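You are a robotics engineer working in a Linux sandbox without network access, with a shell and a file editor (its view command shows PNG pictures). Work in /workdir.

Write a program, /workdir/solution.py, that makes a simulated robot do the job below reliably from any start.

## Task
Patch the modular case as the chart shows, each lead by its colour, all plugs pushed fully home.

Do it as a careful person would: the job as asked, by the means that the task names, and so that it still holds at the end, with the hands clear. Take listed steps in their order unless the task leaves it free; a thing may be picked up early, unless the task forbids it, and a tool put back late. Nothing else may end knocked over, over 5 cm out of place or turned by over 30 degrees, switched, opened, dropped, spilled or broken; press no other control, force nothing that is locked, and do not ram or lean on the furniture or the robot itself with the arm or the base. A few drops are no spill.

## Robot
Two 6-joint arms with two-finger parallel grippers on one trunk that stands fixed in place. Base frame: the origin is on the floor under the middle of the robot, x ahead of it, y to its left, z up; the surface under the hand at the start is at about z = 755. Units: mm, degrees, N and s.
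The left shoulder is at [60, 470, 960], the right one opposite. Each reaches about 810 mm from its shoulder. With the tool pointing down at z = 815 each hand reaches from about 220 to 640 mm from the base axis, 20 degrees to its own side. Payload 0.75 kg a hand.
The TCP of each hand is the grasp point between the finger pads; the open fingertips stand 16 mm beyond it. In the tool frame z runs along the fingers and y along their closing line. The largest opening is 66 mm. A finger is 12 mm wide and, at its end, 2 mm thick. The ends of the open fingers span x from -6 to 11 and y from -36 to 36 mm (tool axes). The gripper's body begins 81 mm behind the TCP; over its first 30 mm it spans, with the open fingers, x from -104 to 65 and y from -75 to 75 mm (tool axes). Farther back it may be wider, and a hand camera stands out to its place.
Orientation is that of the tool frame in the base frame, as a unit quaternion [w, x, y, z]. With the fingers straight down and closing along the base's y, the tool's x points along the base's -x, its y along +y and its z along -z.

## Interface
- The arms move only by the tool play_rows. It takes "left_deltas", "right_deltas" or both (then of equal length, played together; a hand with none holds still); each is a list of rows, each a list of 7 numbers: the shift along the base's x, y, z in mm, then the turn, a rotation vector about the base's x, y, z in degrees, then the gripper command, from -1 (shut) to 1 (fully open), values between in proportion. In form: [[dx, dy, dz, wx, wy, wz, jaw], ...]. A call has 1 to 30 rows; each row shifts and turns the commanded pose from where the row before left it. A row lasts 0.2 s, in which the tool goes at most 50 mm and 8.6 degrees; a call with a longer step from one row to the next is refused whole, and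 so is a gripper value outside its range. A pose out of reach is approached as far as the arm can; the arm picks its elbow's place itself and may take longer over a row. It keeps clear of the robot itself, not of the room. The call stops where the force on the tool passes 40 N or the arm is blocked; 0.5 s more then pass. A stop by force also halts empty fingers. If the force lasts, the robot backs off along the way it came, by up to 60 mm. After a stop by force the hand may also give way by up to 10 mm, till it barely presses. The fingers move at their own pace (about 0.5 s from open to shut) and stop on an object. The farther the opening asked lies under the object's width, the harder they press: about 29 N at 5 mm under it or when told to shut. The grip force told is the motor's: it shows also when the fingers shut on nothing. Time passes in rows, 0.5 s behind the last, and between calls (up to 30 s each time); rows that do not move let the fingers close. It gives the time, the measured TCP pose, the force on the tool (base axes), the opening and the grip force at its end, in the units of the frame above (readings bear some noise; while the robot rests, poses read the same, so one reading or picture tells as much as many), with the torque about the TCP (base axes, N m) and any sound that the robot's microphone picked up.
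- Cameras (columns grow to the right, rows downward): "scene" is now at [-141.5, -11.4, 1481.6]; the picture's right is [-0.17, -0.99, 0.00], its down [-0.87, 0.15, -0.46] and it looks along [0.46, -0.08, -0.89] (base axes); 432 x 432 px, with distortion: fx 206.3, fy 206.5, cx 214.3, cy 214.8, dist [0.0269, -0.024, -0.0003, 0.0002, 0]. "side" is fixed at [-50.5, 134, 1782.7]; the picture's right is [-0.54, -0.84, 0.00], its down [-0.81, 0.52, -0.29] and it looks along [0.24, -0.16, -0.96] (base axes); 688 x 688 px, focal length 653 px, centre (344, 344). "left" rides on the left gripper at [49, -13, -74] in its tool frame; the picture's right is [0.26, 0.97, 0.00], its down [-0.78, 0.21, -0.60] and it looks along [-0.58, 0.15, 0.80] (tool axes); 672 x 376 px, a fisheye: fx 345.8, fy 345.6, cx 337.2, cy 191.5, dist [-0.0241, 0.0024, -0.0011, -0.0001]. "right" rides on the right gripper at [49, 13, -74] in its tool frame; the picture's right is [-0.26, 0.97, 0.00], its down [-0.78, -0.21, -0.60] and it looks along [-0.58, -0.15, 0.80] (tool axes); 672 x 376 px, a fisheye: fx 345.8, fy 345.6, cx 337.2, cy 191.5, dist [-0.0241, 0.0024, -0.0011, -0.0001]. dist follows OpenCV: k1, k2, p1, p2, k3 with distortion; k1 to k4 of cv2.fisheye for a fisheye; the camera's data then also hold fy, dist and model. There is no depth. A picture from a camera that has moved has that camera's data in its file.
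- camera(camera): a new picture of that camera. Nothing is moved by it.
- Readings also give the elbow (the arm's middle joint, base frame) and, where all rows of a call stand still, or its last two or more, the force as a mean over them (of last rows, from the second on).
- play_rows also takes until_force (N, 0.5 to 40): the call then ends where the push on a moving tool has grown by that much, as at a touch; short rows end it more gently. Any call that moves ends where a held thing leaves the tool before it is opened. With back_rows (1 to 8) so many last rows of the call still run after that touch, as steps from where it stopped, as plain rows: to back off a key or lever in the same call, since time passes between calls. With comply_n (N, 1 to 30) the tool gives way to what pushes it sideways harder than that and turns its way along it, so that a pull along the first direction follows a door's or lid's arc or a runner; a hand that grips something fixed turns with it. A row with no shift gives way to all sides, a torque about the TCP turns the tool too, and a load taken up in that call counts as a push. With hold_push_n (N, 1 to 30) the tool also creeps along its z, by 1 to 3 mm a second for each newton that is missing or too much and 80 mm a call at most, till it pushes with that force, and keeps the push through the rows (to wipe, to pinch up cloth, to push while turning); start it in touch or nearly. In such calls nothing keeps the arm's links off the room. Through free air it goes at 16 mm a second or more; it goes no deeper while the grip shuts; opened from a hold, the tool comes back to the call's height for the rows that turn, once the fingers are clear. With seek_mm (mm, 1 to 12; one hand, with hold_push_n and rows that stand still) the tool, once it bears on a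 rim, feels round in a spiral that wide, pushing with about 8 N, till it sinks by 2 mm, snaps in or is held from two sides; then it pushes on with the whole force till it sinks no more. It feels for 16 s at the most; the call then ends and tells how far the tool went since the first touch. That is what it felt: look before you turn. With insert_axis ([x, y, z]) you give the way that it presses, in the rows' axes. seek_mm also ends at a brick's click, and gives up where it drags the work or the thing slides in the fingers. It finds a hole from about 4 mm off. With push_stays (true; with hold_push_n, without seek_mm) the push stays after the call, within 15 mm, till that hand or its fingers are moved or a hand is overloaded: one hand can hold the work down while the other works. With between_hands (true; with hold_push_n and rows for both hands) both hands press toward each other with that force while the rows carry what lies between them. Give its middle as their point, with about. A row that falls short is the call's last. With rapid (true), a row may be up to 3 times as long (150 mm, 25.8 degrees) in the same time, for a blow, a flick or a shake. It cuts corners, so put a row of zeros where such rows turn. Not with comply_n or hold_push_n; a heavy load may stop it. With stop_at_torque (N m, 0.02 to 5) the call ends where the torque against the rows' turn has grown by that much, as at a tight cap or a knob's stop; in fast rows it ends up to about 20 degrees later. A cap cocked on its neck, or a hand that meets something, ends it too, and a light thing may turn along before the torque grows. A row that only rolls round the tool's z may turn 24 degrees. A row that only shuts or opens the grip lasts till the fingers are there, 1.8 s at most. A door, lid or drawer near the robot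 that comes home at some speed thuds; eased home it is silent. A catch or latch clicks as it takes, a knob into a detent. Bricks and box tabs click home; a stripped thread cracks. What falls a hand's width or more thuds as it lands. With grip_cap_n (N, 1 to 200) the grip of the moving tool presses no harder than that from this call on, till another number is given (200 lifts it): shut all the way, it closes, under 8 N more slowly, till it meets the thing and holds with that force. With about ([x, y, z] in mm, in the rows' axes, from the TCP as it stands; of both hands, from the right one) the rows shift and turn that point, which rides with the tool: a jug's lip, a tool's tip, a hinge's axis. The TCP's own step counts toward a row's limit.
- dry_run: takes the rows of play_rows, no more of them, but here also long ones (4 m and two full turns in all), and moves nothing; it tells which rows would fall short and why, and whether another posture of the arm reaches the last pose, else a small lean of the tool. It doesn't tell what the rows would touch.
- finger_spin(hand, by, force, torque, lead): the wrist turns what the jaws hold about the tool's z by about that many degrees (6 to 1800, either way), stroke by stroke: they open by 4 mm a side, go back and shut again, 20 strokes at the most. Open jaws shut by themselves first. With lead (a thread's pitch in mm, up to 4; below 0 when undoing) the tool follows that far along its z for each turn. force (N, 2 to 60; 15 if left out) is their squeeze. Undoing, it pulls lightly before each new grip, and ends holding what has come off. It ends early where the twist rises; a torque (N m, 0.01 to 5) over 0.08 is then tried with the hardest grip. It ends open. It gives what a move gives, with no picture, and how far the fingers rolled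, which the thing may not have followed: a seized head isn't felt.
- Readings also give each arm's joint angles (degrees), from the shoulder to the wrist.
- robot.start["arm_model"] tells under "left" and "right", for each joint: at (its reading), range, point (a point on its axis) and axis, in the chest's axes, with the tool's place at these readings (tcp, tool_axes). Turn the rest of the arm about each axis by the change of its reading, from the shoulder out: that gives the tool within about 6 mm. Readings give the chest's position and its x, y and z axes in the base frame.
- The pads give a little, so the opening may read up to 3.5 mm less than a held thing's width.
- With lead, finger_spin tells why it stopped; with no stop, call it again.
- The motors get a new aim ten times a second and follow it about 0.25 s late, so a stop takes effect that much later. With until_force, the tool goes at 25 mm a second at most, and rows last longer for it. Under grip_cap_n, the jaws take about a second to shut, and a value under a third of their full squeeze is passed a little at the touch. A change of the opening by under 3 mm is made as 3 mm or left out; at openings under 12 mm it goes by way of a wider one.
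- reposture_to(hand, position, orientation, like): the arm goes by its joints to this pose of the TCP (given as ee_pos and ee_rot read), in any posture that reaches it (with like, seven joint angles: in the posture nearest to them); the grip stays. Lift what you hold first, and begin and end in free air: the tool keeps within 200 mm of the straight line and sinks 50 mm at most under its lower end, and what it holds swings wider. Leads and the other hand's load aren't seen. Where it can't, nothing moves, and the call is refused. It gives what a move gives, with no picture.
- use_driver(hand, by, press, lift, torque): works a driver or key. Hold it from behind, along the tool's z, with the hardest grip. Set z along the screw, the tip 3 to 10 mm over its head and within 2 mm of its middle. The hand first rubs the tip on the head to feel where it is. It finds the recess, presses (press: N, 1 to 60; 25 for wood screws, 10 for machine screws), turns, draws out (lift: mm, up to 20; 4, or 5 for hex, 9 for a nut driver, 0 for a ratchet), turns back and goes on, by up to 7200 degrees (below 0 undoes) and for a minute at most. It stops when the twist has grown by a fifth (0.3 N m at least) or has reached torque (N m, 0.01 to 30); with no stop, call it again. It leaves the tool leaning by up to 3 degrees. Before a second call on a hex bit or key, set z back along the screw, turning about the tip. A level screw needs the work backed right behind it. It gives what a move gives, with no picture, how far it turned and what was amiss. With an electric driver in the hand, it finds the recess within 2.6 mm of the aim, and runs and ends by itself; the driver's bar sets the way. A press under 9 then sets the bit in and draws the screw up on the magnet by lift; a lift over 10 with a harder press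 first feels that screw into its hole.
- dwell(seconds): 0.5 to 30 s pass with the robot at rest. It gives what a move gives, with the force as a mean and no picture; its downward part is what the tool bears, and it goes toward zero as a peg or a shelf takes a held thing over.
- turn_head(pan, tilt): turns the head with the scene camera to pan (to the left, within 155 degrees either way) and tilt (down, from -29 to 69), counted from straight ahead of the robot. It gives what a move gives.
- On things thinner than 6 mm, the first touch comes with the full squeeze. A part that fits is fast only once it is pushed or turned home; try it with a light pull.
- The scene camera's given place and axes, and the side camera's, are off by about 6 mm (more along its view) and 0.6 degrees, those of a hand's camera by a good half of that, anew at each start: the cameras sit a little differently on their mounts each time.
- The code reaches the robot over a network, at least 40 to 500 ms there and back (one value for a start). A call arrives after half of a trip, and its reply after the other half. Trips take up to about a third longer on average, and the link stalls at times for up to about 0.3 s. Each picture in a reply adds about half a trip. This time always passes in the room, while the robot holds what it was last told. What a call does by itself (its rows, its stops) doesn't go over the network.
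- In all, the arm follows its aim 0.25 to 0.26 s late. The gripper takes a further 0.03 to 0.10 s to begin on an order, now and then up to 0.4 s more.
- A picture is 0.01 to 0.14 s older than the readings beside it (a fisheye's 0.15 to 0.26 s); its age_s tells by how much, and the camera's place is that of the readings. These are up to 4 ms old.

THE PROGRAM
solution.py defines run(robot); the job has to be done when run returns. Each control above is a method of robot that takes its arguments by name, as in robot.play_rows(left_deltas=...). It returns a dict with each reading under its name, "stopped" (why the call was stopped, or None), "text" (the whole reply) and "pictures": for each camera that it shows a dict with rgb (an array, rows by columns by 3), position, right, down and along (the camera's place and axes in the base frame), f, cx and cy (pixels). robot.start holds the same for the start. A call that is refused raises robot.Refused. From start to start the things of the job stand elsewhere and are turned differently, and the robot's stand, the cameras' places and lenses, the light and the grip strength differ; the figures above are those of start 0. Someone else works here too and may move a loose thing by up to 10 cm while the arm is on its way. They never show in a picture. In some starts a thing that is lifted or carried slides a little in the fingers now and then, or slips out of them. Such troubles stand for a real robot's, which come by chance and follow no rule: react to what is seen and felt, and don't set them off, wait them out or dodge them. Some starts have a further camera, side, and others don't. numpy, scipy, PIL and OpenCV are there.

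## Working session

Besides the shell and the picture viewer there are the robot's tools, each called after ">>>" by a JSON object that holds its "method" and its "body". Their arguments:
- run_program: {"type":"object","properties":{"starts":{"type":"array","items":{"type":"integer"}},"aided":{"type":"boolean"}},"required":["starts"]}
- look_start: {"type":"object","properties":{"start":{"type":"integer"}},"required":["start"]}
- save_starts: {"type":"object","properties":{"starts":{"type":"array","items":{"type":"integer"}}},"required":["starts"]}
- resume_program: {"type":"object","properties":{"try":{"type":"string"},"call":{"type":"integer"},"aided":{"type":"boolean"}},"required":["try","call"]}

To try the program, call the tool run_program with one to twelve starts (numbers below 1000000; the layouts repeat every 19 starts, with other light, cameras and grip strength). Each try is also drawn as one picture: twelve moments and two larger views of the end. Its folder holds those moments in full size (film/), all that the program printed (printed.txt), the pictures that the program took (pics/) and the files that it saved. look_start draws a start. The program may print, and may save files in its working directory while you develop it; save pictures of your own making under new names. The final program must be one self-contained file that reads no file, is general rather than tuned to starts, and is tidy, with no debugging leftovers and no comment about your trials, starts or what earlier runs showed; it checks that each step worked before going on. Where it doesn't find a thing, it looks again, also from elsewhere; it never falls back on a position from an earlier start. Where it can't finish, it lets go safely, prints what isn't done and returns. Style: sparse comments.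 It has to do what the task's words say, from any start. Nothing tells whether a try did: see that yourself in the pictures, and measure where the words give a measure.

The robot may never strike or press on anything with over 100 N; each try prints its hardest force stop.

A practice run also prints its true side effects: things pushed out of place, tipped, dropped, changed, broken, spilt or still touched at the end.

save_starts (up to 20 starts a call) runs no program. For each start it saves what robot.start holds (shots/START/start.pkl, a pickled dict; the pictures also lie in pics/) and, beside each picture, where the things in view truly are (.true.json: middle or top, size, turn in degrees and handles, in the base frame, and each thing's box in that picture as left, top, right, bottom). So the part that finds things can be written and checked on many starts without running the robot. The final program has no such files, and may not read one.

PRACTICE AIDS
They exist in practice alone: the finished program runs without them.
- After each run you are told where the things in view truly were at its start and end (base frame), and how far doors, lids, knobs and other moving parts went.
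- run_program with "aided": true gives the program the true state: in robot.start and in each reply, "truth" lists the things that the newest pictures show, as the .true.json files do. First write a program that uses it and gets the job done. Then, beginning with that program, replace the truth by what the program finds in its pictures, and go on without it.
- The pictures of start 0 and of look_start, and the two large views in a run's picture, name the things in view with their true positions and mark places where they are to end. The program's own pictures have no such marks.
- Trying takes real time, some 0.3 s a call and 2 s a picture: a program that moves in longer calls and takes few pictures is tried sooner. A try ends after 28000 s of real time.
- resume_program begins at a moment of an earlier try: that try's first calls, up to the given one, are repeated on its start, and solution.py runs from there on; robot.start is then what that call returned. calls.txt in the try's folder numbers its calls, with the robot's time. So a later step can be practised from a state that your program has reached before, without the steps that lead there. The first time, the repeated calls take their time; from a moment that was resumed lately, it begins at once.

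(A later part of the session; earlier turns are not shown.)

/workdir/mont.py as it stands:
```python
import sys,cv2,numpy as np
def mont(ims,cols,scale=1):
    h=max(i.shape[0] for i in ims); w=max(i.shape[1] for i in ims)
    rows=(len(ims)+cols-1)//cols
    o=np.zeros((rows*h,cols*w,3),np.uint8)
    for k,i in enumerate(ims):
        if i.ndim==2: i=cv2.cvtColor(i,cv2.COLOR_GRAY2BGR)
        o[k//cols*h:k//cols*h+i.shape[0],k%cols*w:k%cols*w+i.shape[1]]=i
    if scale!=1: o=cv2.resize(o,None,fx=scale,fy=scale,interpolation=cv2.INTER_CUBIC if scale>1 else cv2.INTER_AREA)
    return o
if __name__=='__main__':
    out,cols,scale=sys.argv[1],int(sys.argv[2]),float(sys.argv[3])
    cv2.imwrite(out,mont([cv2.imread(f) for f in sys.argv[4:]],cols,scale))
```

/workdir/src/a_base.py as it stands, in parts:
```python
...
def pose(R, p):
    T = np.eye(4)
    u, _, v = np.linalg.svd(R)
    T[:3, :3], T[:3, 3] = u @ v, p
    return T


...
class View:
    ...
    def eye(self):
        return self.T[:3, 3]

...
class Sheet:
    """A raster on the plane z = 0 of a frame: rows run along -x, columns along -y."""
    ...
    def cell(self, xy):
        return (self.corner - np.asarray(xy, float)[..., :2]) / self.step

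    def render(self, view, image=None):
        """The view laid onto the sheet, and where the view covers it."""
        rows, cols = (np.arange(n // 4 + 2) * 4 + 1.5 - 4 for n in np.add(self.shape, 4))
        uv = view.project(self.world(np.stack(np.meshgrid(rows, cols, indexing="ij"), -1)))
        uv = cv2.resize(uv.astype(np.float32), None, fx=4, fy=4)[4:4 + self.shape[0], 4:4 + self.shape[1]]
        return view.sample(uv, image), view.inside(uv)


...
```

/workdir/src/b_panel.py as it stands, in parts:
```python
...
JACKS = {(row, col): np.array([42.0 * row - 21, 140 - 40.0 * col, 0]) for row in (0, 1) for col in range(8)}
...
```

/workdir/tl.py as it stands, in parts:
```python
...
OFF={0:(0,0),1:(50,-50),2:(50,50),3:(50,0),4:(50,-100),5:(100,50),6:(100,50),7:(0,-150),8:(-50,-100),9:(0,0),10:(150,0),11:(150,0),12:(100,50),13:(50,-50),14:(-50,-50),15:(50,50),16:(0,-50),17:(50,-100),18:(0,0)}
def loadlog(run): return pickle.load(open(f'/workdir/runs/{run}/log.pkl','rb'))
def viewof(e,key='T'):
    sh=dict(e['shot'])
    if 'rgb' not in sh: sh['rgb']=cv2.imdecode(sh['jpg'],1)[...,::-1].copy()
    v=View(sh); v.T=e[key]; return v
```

```bash
cd /workdir; ls; ls runs; cat src/a_base.py
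```

```text
an2.py
ba0.pkl
ba0.py
dev.py
dev2.py
devlib.py
e1.py
e2.py
e3.py
e4.py
e5.py
e6.py
e7.py
e8.py
e9.py
geo.py
mk.sh
mont.py
pics
runs
sh.py
shots
solution.py
src
start0
t1.py
t2.py
tl.py
v
002_start0
003_start0
004_start0
005_start0
006_start0
007_start0
008_start0
008_start18
008_start9
009_start0
009_start18
009_start3
009_start9
010_start0
010_start10
010_start12
010_start14
010_start18
010_start3
010_start7
010_start9
import itertools

import cv2
import numpy as np
from scipy.spatial.transform import Rotation

SIDES = ("left", "right")
UP = np.array([0.0, 0.0, 1.0])


def unit(v):
    v = np.asarray(v, float)
    return v / np.maximum(np.linalg.norm(v, axis=-1, keepdims=True), 1e-12)


def norm(v):
    return float(np.linalg.norm(v))


def turn(degrees):
    return Rotation.from_rotvec(np.radians(degrees)).as_matrix()


def turn_of(R):
    return np.degrees(Rotation.from_matrix(R).as_rotvec())


def angle(a, b):
    return float(np.degrees(np.arccos(np.clip(unit(a) @ unit(b), -1, 1))))


def pose(R, p):
    T = np.eye(4)
    u, _, v = np.linalg.svd(R)
    T[:3, :3], T[:3, 3] = u @ v, p
    return T


def inv(T):
    return pose(T[:3, :3].T, -T[:3, :3].T @ T[:3, 3])


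def apply(T, points):
    return np.asarray(points, float) @ T[:3, :3].T + T[:3, 3]


def nudged(T, step):
    """T shifted by step[:3] and turned about its own origin by step[3:]."""
    return pose(turn(step[3:]) @ T[:3, :3], T[:3, 3] + step[:3])


def gap(T, origin):
    return np.r_[T[:3, 3] - origin[:3, 3], turn_of(T[:3, :3] @ origin[:3, :3].T)]


def solve(residual, x, steps, rounds=8):
    """Gauss-Newton; residual(x) gives (values, robust scale of each, 0 for none)."""
    x = np.array(x, float)
    for _ in range(rounds):
        r, scale = residual(x)
        J = np.stack([(residual(x + d)[0] - r) / d.sum() for d in np.diag(steps)], 1)
        w = 1 / (1 + (r * scale) ** 2)
        move = np.linalg.solve((J.T * w) @ J + 1e-9 * np.eye(len(x)), (J.T * w) @ r)
        x -= move
        if np.all(np.abs(move) < steps):
            break
    return x


class View:
    """A picture with its lens and its pose T (x right, y down, z ahead)."""

    def __init__(self, shot):
        self.rgb = np.ascontiguousarray(shot["rgb"][..., :3])
        self.T = pose(np.array([shot["right"], shot["down"], shot["along"]]).T, shot["position"])
        self.f = np.array([shot["f"], shot.get("fy", shot["f"])])
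        self.c = np.array([shot["cx"], shot["cy"]])
        self.fisheye = shot.get("model") == "fisheye"
        k = list(shot.get("dist", [0] * 5))
        self.k = k[:4] if self.fisheye else [k[0], k[1], k[4], 0]

    @property
    def eye(self):
        return self.T[:3, 3]

    def _stretch(self, t):
        t2, k = t * t, self.k
        return 1 + t2 * (k[0] + t2 * (k[1] + t2 * (k[2] + t2 * k[3])))

    def project(self, points, T=None):
        T = self.T if T is None else T
        X = (points - T[:3, 3]) @ T[:3, :3]
        r = np.maximum(np.hypot(X[..., 0], X[..., 1]), 1e-9)
        t = np.minimum(np.arctan2(r, X[..., 2]), 1.5 if self.fisheye else 1.05)
        t = t if self.fisheye else np.tan(t)
        return X[..., :2] * (t * self._stretch(t) / r)[..., None] * self.f + self.c

    def rays(self, pixels):
        m = (np.asarray(pixels, float) - self.c) / self.f
        t = d = np.maximum(np.linalg.norm(m, axis=-1, keepdims=True), 1e-9)
        for _ in range(6):
            t = d / self._stretch(t)
        t = t if self.fisheye else np.arctan(t)
        return np.concatenate([m * np.sin(t) / d, np.cos(t)], -1) @ self.T[:3, :3].T

    def inside(self, pixels, margin=2):
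        size = np.array(self.rgb.shape[1::-1])
        return np.all((pixels >= margin) & (pixels <= size - 1 - margin), -1)

    def sample(self, pixels, image=None):
        image = self.rgb if image is None else image
        uv = np.asarray(pixels, np.float32)
        flat = uv.reshape(-1, uv.shape[-2], 2)
        out = cv2.remap(image, flat, None, cv2.INTER_LINEAR, borderMode=cv2.BORDER_REPLICATE)
        return out.reshape(uv.shape[:-1] + image.shape[2:])


class Sheet:
    """A raster on the plane z = 0 of a frame: rows run along -x, columns along -y."""

    def __init__(self, T, x_range, y_range, step):
        self.T, self.step = T, step
        self.corner = np.array([x_range[1], y_range[1]], float)
        self.shape = (int((x_range[1] - x_range[0]) / step) + 1, int((y_range[1] - y_range[0]) / step) + 1)

    def world(self, cells):
        xy = self.corner - np.asarray(cells, float) * self.step
        return apply(self.T, np.concatenate([xy, np.zeros_like(xy[..., :1])], -1))

    def cell(self, xy):
        return (self.corner - np.asarray(xy, float)[..., :2]) / self.step

    def render(self, view, image=None):
        """The view laid onto the sheet, and where the view covers it."""
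        rows, cols = (np.arange(n // 4 + 2) * 4 + 1.5 - 4 for n in np.add(self.shape, 4))
        uv = view.project(self.world(np.stack(np.meshgrid(rows, cols, indexing="ij"), -1)))
        uv = cv2.resize(uv.astype(np.float32), None, fx=4, fy=4)[4:4 + self.shape[0], 4:4 + self.shape[1]]
        return view.sample(uv, image), view.inside(uv)


def peaks(score, floor, apart, most):
    """Sub-pixel local maxima of a score map as (row, column, value), best first."""
    top = (score >= cv2.dilate(score, np.ones((apart, apart), np.uint8))) & (score > floor)
    top[[0, -1]] = top[:, [0, -1]] = False
    r, c = np.nonzero(top)
    order = np.argsort(-score[r, c])[:most]
    r, c = r[order], c[order]
    s = score[r, c]
    dr = (score[r + 1, c] - score[r - 1, c]) / (2 * (2 * s - score[r + 1, c] - score[r - 1, c]) + 1e-9)
    dc = (score[r, c + 1] - score[r, c - 1]) / (2 * (2 * s - score[r, c + 1] - score[r, c - 1]) + 1e-9)
    return np.stack([r + dr, c + dc, s], 1)


def fit_view(view, points, pixels, slack=(15.0, 4.0), noise=0.5):
    """The view's pose that best shows the points at the pixels, and the misses."""
    prior = np.repeat(slack, 3)
    scale = np.r_[np.full(2 * len(points), 0.4), np.zeros(6)]
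    x = np.zeros(6)
    for sigma in (8 * noise, noise):
        def residual(x):
            miss = view.project(points, nudged(view.T, x)) - pixels
            return np.r_[miss.ravel() / sigma, x / prior], scale
        x = solve(residual, x, np.full(6, 0.01))
    T = nudged(view.T, x)
    return T, np.linalg.norm(view.project(points, T) - pixels, axis=1)
```

```bash
cd /workdir; cat src/b_panel.py; cat src/c_arm.py
```

```text
# The case's frame: origin mid-panel between the jack rows, x to the back, y to the left.
JACKS = {(row, col): np.array([42.0 * row - 21, 140 - 40.0 * col, 0]) for row in (0, 1) for col in range(8)}
PANEL_X, PANEL_Y, CASE_HEIGHT = (-45.0, 77.0), 175.0, 50.0


def ring_template(step):
    n = int(round(10 / step))
    r = np.hypot(*np.mgrid[-n:n + 1, -n:n + 1]) * step
    shade = np.interp(r, [3.0, 3.9, 4.8, 7.3, 8.3], [0.05, 0.5, 0.2, 0.2, 1.0])
    return cv2.GaussianBlur(shade.astype(np.float32), (0, 0), 0.5 / step)


def grey(rgb):
    return cv2.cvtColor(rgb, cv2.COLOR_RGB2GRAY).astype(np.float32)


def find_rings(view, sheet, floor):
    rgb, seen = sheet.render(view)
    ring = ring_template(sheet.step)
    half = len(ring) // 2
    score = cv2.matchTemplate(grey(rgb), ring, cv2.TM_CCOEFF_NORMED)
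    score *= cv2.erode(seen.astype(np.uint8), np.ones_like(ring, np.uint8))[half:-half, half:-half]
    found = peaks(score, floor, half, 60)
    return sheet.world(found[:, :2] + half), found[:, 2]


def find_jack_grid(view, height):
    """The frame of the case as this view shows it, or None; both end columns must show."""
    sheet = Sheet(pose(np.eye(3), [0, 0, height]), (150, 700), (-550, 550), 1.0)
    rings = find_rings(view, sheet, 0.6)[0][:, :2]
    model = np.array(list(JACKS.values()))[:, :2]
    best = (0, None)
    for a, b in itertools.permutations(rings, 2):
        across = a - b
        if not 33 < norm(across) < 48 or across[1] < 25:
            continue
        M = np.array([[across[1], -across[0]], across]) / 40
        for start in model:
            guess = (model - start) @ M + a
            for reach, limit in ((60, 7), (130, 6), (400, 5), (400, 3.5)):
                d = np.linalg.norm(guess[:, None] - rings, axis=2)
                hit = (d.min(1) < limit) & (np.linalg.norm(model - start, axis=1) < reach)
                if hit.sum() < 4 or np.ptp(model[hit, 0]) == 0:
                    break
                terms = np.c_[np.ones(16), model, model[:, 1:] * model][:, :3 if hit.sum() < 8 else 5]
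                guess = terms @ np.linalg.lstsq(terms[hit], rings[d.argmin(1)[hit]], rcond=None)[0]
            else:
                if hit.sum() > best[0] and np.ptp(model[hit, 1]) == 280:
                    best = (hit.sum(), guess)
            if best[0] == 16:
                break
        if best[0] >= 14:
            break
    if best[0] < 11:
        return None
    left = unit(model[:, 1] @ best[1])
    return pose(turn(UP * np.degrees(np.arctan2(-left[0], left[1]))), [*best[1].mean(0), height])


class Panel:
    """The case's front panel, used as a target from which cameras take their true pose."""

    def __init__(self, T):
        self.T = T
        self.sheet = Sheet(T, (-85, 115), (-210, 210), 0.5)
        self.patches = []

    def jack(self, key):
        return apply(self.T, JACKS[key])

    def settle_on_rings(self, view):
        jacks = apply(self.T, np.array(list(JACKS.values())))
        for limit in (14, 4, 2):
            rings = find_rings(view, self.sheet, 0.55)[0]
            if len(rings) < 8:
                return False
            d = np.linalg.norm(jacks[:, None] - rings, axis=2)
            hit = d.min(1) < limit
            if hit.sum() < 8:
                return False
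            view.T, miss = fit_view(view, jacks[hit], view.project(rings[d.argmin(1)[hit]]))
        return np.median(miss) < 0.8

    def learn(self, views):
        """Keeps, of each jack, label and title, the crispest look that two views agree on."""
        images = [(grey(rgb), seen) for rgb, seen in (self.sheet.render(v) for v in views)]
        spots = [(p[:2], (10, 10)) for p in JACKS.values()]
        spots += [(p[:2] - [15.5, dy], (6.5, 11)) for p in JACKS.values() for dy in (-8.5, 8.5)]
        spots += [(np.array([70.0, JACKS[0, col][1]]), (7, 16)) for col in range(8)]
        self.patches = []
        for xy, size in spots:
            (r, c), (dr, dc) = np.round(self.sheet.cell(xy)).astype(int), np.divide(size, 0.5).astype(int)
            box = np.s_[r - dr:r + dr + 1, c - dc:c + dc + 1]
            cuts = [im[box] for im, seen in images if seen[box].all() and np.median(im[box]) > 60]
            pairs = [(cv2.matchTemplate(a, b, cv2.TM_CCOEFF_NORMED)[0, 0], a, b)
                     for a, b in itertools.combinations(cuts, 2)]
            pairs = [(s * min(a.std(), b.std()) ** 0.3, (a + b) / 2) for s, a, b in pairs if s > 0.75]
            if pairs:
                self.patches.append(((r, c), max(pairs, key=lambda e: e[0])[1]))
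        return len(self.patches)

    def _matches(self, view, reach, most):
        rgb, seen = self.sheet.render(view)
        image, found = grey(rgb) * seen, []
        n = int(reach / self.sheet.step)
        for index, ((r, c), patch) in enumerate(self.patches):
            dr, dc = np.array(patch.shape) // 2
            r0, c0 = max(r - dr - n, 0), max(c - dc - n, 0)
            score = cv2.matchTemplate(image[r0:r + dr + n + 1, c0:c + dc + n + 1], patch, cv2.TM_CCOEFF_NORMED)
            found += [(index, r, c, r0 + dr + pr, c0 + dc + pc, s) for pr, pc, s in peaks(score, 0.62, 9, most)]
        return np.array(found).reshape(-1, 6)

    def _refit(self, view, found):
        view.T, miss = fit_view(view, self.sheet.world(found[:, 1:3]), view.project(self.sheet.world(found[:, 3:5])))
        return miss

    def locate(self, view, reach=28):
        """Corrects the view's pose by the panel; gives the number of patches that agree (0: not found)."""
        prior = view.T
        found = self._matches(view, reach, 3)
        if len(found) >= 6:
            shift = found[:, 3:5] - found[:, 1:3]
            apart = np.linalg.norm(found[:, None, 1:3] - found[:, 1:3], axis=2)
            differ = np.linalg.norm(shift[:, None] - shift, axis=2) / (4 + 0.08 * apart)
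            votes = np.maximum(1 - differ ** 2, 0) * (found[:, 5] - 0.5)
            found = found[differ[votes.sum(1).argmax()] < 1]
            for reach in (5, 2):
                if len(found) < 6:
                    break
                self._refit(view, found)
                found = self._matches(view, reach, 1)
            else:
                if len(found) >= 6:
                    agree = self._refit(view, found) < 1.5
                    if agree.sum() >= 7 and np.ptp(found[agree, 1]) > 25 and np.ptp(found[agree, 2]) > 100:
                        return int(agree.sum())
        view.T = prior
        return 0


JOINTS = [0, 1, 3, 4, 5, 6]
DOWN = np.diag([-1.0, 1.0, -1.0])
FULL_OPENING = 66.0
STICTION = np.array([0.25, 1.0, 0.55, 0.35, 0.35, 0.3])


def facing(azimuth, tilt=0.0, lean=0.0):
    """Tool axes with the fingers tilted toward an azimuth and the camera trailing."""
    return turn([0, 0, azimuth]) @ turn([lean, 0, 0]) @ turn([0, -tilt, 0]) @ DOWN


def bearing(v):
    return float(np.degrees(np.arctan2(v[1], v[0])))


def wrapped(degrees):
    return (degrees + 180) % 360 - 180


class Chain:
    def __init__(self, start, side):
        model = start["arm_model"][side]
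        chest = pose(np.array(start["chest axes"]).T, start["chest position"])
        self.rest = np.array(model["at"])[JOINTS]
        self.limits = np.array(model["range"])[JOINTS]
        self.points = apply(chest, np.array(model["point"])[JOINTS])
        self.axes = unit(np.array(model["axis"])[JOINTS] @ chest[:3, :3].T)
        self.tool = chest @ pose(np.array(model["tool_axes"]).T, model["tcp"])
        self.shoulder = self.points[1]

    def forward(self, q, jacobian=False):
        R, t, points, axes = np.eye(3), np.zeros(3), [], []
        for r, point, axis in zip(turn(self.axes * (q - self.rest)[:, None]), self.points, self.axes):
            points.append(R @ point + t)
            axes.append(R @ axis)
            t = t + R @ (point - r @ point)
            R = R @ r
        T = np.eye(4)
        T[:3, :3], T[:3, 3] = R @ self.tool[:3, :3], R @ self.tool[:3, 3] + t
        if not jacobian:
            return T
        axes = np.array(axes)
        return T, np.vstack([np.radians(np.cross(axes, T[:3, 3] - points).T), axes.T])

    def inverse(self, T, q):
        q, weight = np.array(q, float), np.repeat([1.0, 3.0], 3)
        for _ in range(30):
            now, J = self.forward(q, True)
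            error, J = gap(T, now) * weight, J * weight[:, None]
            if np.abs(error).max() < 0.02:
                break
            step = np.linalg.solve(J.T @ J + 0.02 * np.eye(6), J.T @ error)
            q += step * min(1, 25 / np.abs(step).max())
        return q

    def stretch(self, T):
        """Distance from the shoulder to the wrist when the tool is at T."""
        return norm(apply(T, [0, 0, -200]) - self.shoulder)

    def posture(self, T):
        """Joint angles for T with the elbow up and the wrist bent down; None if there are none."""
        if self.stretch(T) > 594:
            return None
        spin = self.axes[0, 2]
        out = bearing(apply(T, [0, 0, -200]) - self.shoulder)
        roll = wrapped(out - bearing(T[:3, 1]) + 90)
        q = np.array([spin * out, 5, 110, 0, 70, spin * roll])
        q = wrapped(self.inverse(T, q))
        if q[4] < 0:
            q = wrapped(self.inverse(T, q * [1, 1, 1, 1, -1, 1] + [0, 0, 0, 180, 0, 180]))
        within = np.all(q > self.limits[:, 0] + 4) and np.all(q < self.limits[:, 1] - 4)
        return q if within and np.abs(gap(T, self.forward(q))).max() < 0.5 else None


class Arm:
    """q: joint readings; bias: what the cameras showed them to be off by; aim: the commanded angles."""

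    def __init__(self, start, side):
        self.side, self.sign = side, 1 if side == "left" else -1
        self.chain = Chain(start, side)
        self.bias = np.zeros(6)
        self.opening = FULL_OPENING
        self.read(start)
        self.aim = self.q.copy()
        self.heading = np.zeros(6)
        self.mount = inv(self.reading) @ View(start["pictures"][side]).T

    def read(self, reply):
        w, x, y, z = reply[self.side + "_ee_rot"]
        self.reading = pose(Rotation.from_quat([x, y, z, w]).as_matrix(), reply[self.side + "_ee_pos"])
        self.q = self.chain.inverse(self.reading, np.array(reply[self.side + "_joint angles"])[JOINTS])
        self.force = np.array(reply[self.side + "_ft_force"])
        self.width = reply[self.side + "_gripper_width"]

    @property
    def T(self):
        return self.chain.forward(self.q + self.bias)

    def sighted(self, camera_pose):
        self.bias = self.chain.inverse(camera_pose @ inv(self.mount), self.q + self.bias) - self.q

    def route(self, goal):
        """The poses on the way to the goal, by fraction: a straight line, turning the way the joints allow."""
        start, q = self.T, self.q + self.bias
        whole = gap(goal, start)
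        end = self.chain.posture(goal) if norm(whole[3:]) > 60 else None
        if end is None:
            return lambda s: nudged(start, whole * s)
        return lambda s: pose(self.chain.forward(q + (end - q) * s)[:3, :3], start[:3, 3] + whole[:3] * s)

    def aims(self, poses):
        """Commands that lead through the poses, each joint led ahead by its stiction."""
        at, aim, aims = self.q, self.aim, []
        q = self.q + self.bias
        for T in poses:
            q = self.chain.inverse(T, q)
            step = q - self.bias - at
            moves = np.abs(step) > 0.04
            self.heading = np.where(moves, np.sign(step), self.heading)
            at = at + step * moves
            aim = np.where(moves, at + STICTION * self.heading, aim)
            aims.append(aim)
        return aims

    def rows(self, aims):
        """Rows for play_rows, with any that would be too long split."""
        poses = [self.chain.forward(q) for q in [self.aim] + aims]
        return [np.r_[gap(b, a), self.opening / 33 - 1] for a, b in zip(poses, poses[1:])]


class Rig:
    def __init__(self, robot):
        self.robot = robot
        self.left, self.right = (Arm(robot.start, side) for side in SIDES)
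        self.arms = (self.left, self.right)
        self.reply = robot.start

    def other(self, arm):
        return self.right if arm is self.left else self.left

    def _take(self, reply):
        self.reply = reply
        for arm in self.arms:
            arm.read(reply)

    def play(self, aims, **options):
        """Plays joint commands; False if the robot stopped or fell short."""
        rows = {arm: np.array(arm.rows(aims[arm])) for arm in aims}
        size = np.max([np.maximum(np.linalg.norm(r[:, :3], axis=1) / 49, np.linalg.norm(r[:, 3:6], axis=1) / 8.5)
                       for r in rows.values()], 0)
        parts = np.maximum(np.ceil(size), 1).astype(int)
        for arm, r in rows.items():
            r[:, :6] /= parts[:, None]
            rows[arm] = np.repeat(r, parts, 0).tolist()
        for first in range(0, parts.sum(), 30):
            self._take(self.robot.play_rows(**{arm.side + "_deltas": r[first:first + 30] for arm, r in rows.items()},
                                            **options))
            if self.reply["stopped"] or "out of reach" in self.reply["text"]:
                for arm in aims:
                    arm.aim = arm.q.copy()
                return False
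        for arm in aims:
            arm.aim = aims[arm][-1]
        return True

    def follow(self, paths, free=True, **options):
        before = {arm: arm.q for arm in paths}
        done = self.play({arm: arm.aims(poses) for arm, poses in paths.items()}, **options)
        for arm in paths if done and free else ():
            arm.aim = np.where(np.abs(arm.q - before[arm]) > 0.4, arm.q + STICTION * arm.heading,
                               np.clip(arm.aim, arm.q - STICTION, arm.q + STICTION))
        return done

    def move(self, goals, speed=30.0, spin=7.0, eased=False, **options):
        """Moves hands to poses at so many mm and degrees a row."""
        routes = {arm: arm.route(goal) for arm, goal in goals.items()}
        rows = 1.0
        for route in routes.values():
            steps = np.array([gap(route(s + 0.125), route(s)) for s in np.arange(0, 1, 0.125)])
            rows = max(rows, 8 * np.linalg.norm(steps[:, :3], axis=1).max() / speed,
                       8 * np.linalg.norm(steps[:, 3:], axis=1).max() / spin)
        share = np.linspace(0, 1, int(np.ceil(rows * (1.5 if eased else 1))) + 1)[1:]
        if eased:
            share = (1 - np.cos(np.pi * share)) / 2
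        return self.follow({arm: [route(s) for s in share] for arm, route in routes.items()}, **options)

    def shift(self, arm, by, **options):
        return self.move({arm: nudged(arm.T, np.r_[by, 0, 0, 0])}, **options)

    def settle(self, arm, goal, within=1.0, tries=3, **options):
        """Moves, and corrects until the readings are at the goal."""
        for _ in range(tries):
            if not self.move({arm: goal}, **options):
                return False
            if norm(gap(goal, arm.T)[:3]) < within:
                break
        return True

    def jaws(self, arm, opening):
        arm.opening = opening
        self.play({arm: [arm.aim] * 3})

    def wait(self, seconds):
        self._take(self.robot.dwell(seconds=seconds))

    def look(self, arm):
        view = View(self.robot.camera(camera=arm.side)["pictures"][arm.side])
        view.T = arm.T @ arm.mount
        return view
```

```bash
cd /workdir; cat dev.py; cat e9.py; cat tl.py; cat sh.py; cat mk.sh
```

```text
import pickle,time
np.set_printoptions(precision=1,suppress=True,linewidth=200)
LOG=[]; DEV=dict(truth=None,verbose=True)
class Spy:
    def __init__(s,robot): s._r=robot; s.start=robot.start; s.Refused=robot.Refused; s.n=0; s.t=0; DEV['truth']=robot.start.get('truth'); DEV['spy']=s
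    def __getattr__(s,name):
        def call(**kw):
            L=getattr(s._r,name)(**kw); s.n+=1; s.t=L.get('time',s.t)
            if name=='camera':
                DEV['truth']=L.get('truth'); DEV['shot']=L['pictures'][kw['camera']]
            else:
                extra=[l[:230] for l in L['text'].split('\n') if not l.startswith(('time','left_','right_','chest','head','left joints','right joints','stops so far'))]
                if extra: print(f'   >>#{s.n}',extra)
            return L
        return call
_move,_look,_jaws=Rig.move,Rig.look,Rig.jaws
def move(s,goals,*a,**k):
    r=_move(s,goals,*a,**k)
    if DEV['verbose']:
        for arm,T in goals.items(): print(f"#{s.robot.n} t={s.robot.t} {arm.side[0]} {arm.T[:3,3]} miss={gap(arm.T,T)} F={arm.force} w={arm.width} q={arm.q.round().astype(int)}")
    return r
def note(cam,v,rig,**kw):
    sh=dict(DEV['shot']); sh['jpg']=cv2.imencode('.png',sh.pop('rgb')[...,::-1])[1]
    import traceback; who=[f.name for f in traceback.extract_stack()[:-2]][-3:]
    LOG.append(dict(cam=cam,name='/'.join(who),shot=sh,view=v,T0=v.T.copy(),call=rig.robot.n,time=rig.robot.t,truth=DEV['truth'],arms={a.side:dict(T=a.T,q=a.q,bias=a.bias,mount=a.mount,width=a.width,opening=a.opening) for a in rig.arms},**kw))
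    if DEV['verbose']: print(f'   pic {len(LOG)-1} {cam} {who[-1]}')
def look(s,arm):
    v=_look(s,arm); note(arm.side,v,s); return v
def jaws(s,arm,o):
    _jaws(s,arm,o)
    if DEV['verbose']: print(f'#{s.robot.n} jaws {arm.side[0]} {o} -> {arm.width}')
Rig.move,Rig.look,Rig.jaws=move,look,jaws
def snap(rig,cam):
    v=View(rig.robot.camera(camera=cam)['pictures'][cam]); note(cam,v,rig); return v
def dump():
    for e in LOG: e['T']=e.pop('view').T
    pickle.dump(LOG,open('log.pkl','wb'))
def true_plugs(name):
    P=[t for t in DEV['truth'] or [] if t['name']==name+' modular plug']; L=[t for t in DEV['truth'] or [] if t['name']==name+' modular lead']
    out=[]
    for t in P:
        c=np.array(t['centre']); d=None
        if L:
            rear=min(np.array(L[0]['corners']),key=lambda k:abs(norm(k-c)-33))
            if abs(norm(rear-c)-33)<3: d=unit(c-rear)
        out.append((c,d,t['tilt']))
    return out
def tr(name): print('   T',name,[(c,None if d is None else d.round(2).tolist(),t) for c,d,t in true_plugs(name)])
def run(robot):
    r=Rig(Spy(robot)); t0=time.time(); DEV['verbose']=False
    try: main(r)
    finally: dump(); print('wall',time.time()-t0)
def main(r):
    park=lambda a: pose(facing(-a.sign*40,10),[230,a.sign*330,1050])
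    r.move({a:park(a) for a in r.arms}); snap(r,'scene')
    G=None
    for a,p in ((r.right,[230,-60,1040]),(r.right,[330,-30,1040]),(r.right,[200,-170,1040])):
        r.move({a:pose(facing(0,0),p)}); v=r.look(a); g=find_jack_grid(v,805); print(None if g is None else g[:3,3])
        G=G if G is not None else g
    C=np.round((G[:3,3]-[307,-50,805])/50)*50+[307,-50,805]; print(C)
    rng=np.random.default_rng(1)
    for a in r.arms[::-1]:
        s=a.sign; r.move({r.other(a):park(r.other(a))})
        for az,tilt,y,h in [(0,-5,0,150),(0,-5,50,140),(0,-20,90,130),(0,15,60,130),(0,28,40,100),(-45,28,60,90),(-45,10,20,100),(-45,-10,60,130),(-80,28,30,90),(-80,15,60,110),(-80,0,0,110),(-80,-20,60,120),(-60,33,-40,70),(-60,25,90,70),(-20,0,100,110),(45,0,100,110),(45,-25,80,110),(45,12,110,100),(90,-25,90,110),(90,-12,100,100),(90,0,110,90),(90,12,130,80),(90,25,140,70),(90,-25,130,80),(0,-5,50,140)]:
            O=facing(s*az,tilt); look=O@unit([-.42,0,.9]); cam=C+[5,s*y,0]-look*(h+60)/-look[2]
            T=pose(O,cam-O@[49,0,-74])
            if T[2,3]<860: T[2,3]=860
            q=a.chain.posture(T)
            if q is None or q[4]<12: print('skip',az,tilt,q); continue
            r.move({a:T}); r.look(a); LOG[-1].update(C=C,az=az,tilt=tilt,heading=a.heading.copy(),force=a.force)
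import glob,pickle,json,time,sys,os
for f in sorted(glob.glob('/workdir/src/[a-y]_*.py')): exec(compile(open(f).read(),f,'exec'))
from mont import mont
np.set_printoptions(precision=2,suppress=True,linewidth=200)
def loadv(path):
    p=json.load(open(path[:-4]+'.json')); p['rgb']=cv2.imread(path)[...,::-1].copy(); return View(p)
def save(path,rgb): cv2.imwrite(path,np.ascontiguousarray(rgb[...,::-1]) if rgb.ndim==3 else rgb)
def quatR(q): return Rotation.from_quat([q[1],q[2],q[3],q[0]]).as_matrix()
OFF={0:(0,0),1:(50,-50),2:(50,50),3:(50,0),4:(50,-100),5:(100,50),6:(100,50),7:(0,-150),8:(-50,-100),9:(0,0),10:(150,0),11:(150,0),12:(100,50),13:(50,-50),14:(-50,-50),15:(50,50),16:(0,-50),17:(50,-100),18:(0,0)}
def loadlog(run): return pickle.load(open(f'/workdir/runs/{run}/log.pkl','rb'))
def viewof(e,key='T'):
    sh=dict(e['shot'])
    if 'rgb' not in sh: sh['rgb']=cv2.imdecode(sh['jpg'],1)[...,::-1].copy()
    v=View(sh); v.T=e[key]; return v
from tl import *
L=loadlog(sys.argv[1])
idx=eval(sys.argv[2]); cols=int(sys.argv[3]) if len(sys.argv)>3 else 3; sc=float(sys.argv[4]) if len(sys.argv)>4 else 1
ims=[]
for i in idx:
    if i>=len(L): continue
    e=L[i]; v=viewof(e); im=v.rgb[...,::-1].copy()
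    for pts in e.get('draw',[]):
        for p in v.project(pts,e['T0'] if e.get('raw') else None): cv2.circle(im,tuple(int(round(x*16)) for x in p),12,(0,255,0),-1,cv2.LINE_AA,4)
    if e['cam'] in('left','right'): im=cv2.rotate(im,cv2.ROTATE_180)
    else: im=cv2.resize(im,(376,376),interpolation=cv2.INTER_AREA) if len(sys.argv)<=5 else im
    cv2.putText(im,f"{i} {e['cam']} {e['name'].split('/')[-1]}",(5,18),0,.6,(0,255,255),2); ims.append(im)
cv2.imwrite('v/a.png',mont(ims,cols,sc)); print(len(L))
#!/bin/bash
cat src/[a-y]_*.py "$@" > solution.py
```

```bash
cd /workdir; python sh.py 010_start7 "range(0,12)" 3 0.75
```

```text
37
```

View /workdir/v/a.png

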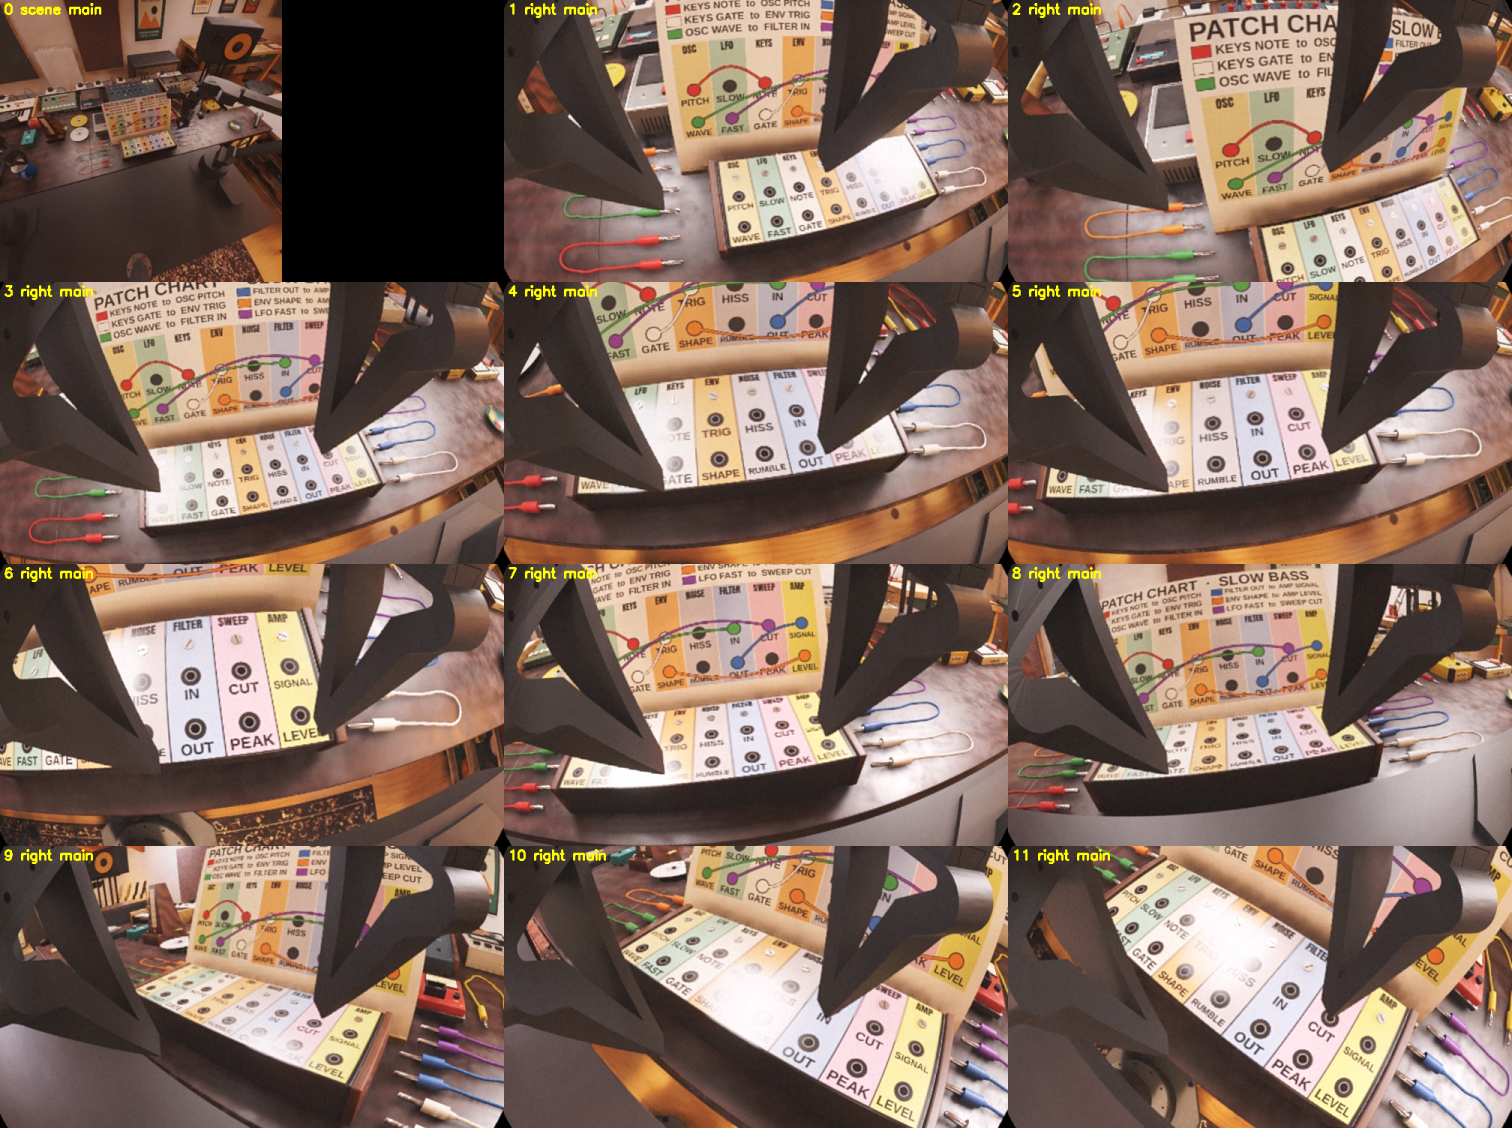

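```bash
cd /workdir; cat > t3.py <<'E'
from tl import *
ims=[]
for s in (0,3,7,9,10,12,14,18):
    L=loadlog(f'010_start{s}'); v=viewof(L[0]); C=np.array([307,-50,805.])+[*OFF[s],0]
    sh=Sheet(pose(np.eye(3),C),(-150,250),(-300,300),1.25); im,seen=sh.render(v); im=im[...,::-1].copy()
    for p in JACKS.values():
        r,c=sh.cell(p); cv2.circle(im,(int(c),int(r)),1,(0,0,255),-1)
    cv2.putText(im,str(s),(5,18),0,.6,(0,255,255),2); ims.append(im)
cv2.imwrite('v/a.png',mont(ims,3,1))
E
python t3.py
```

```text
(no output)
```

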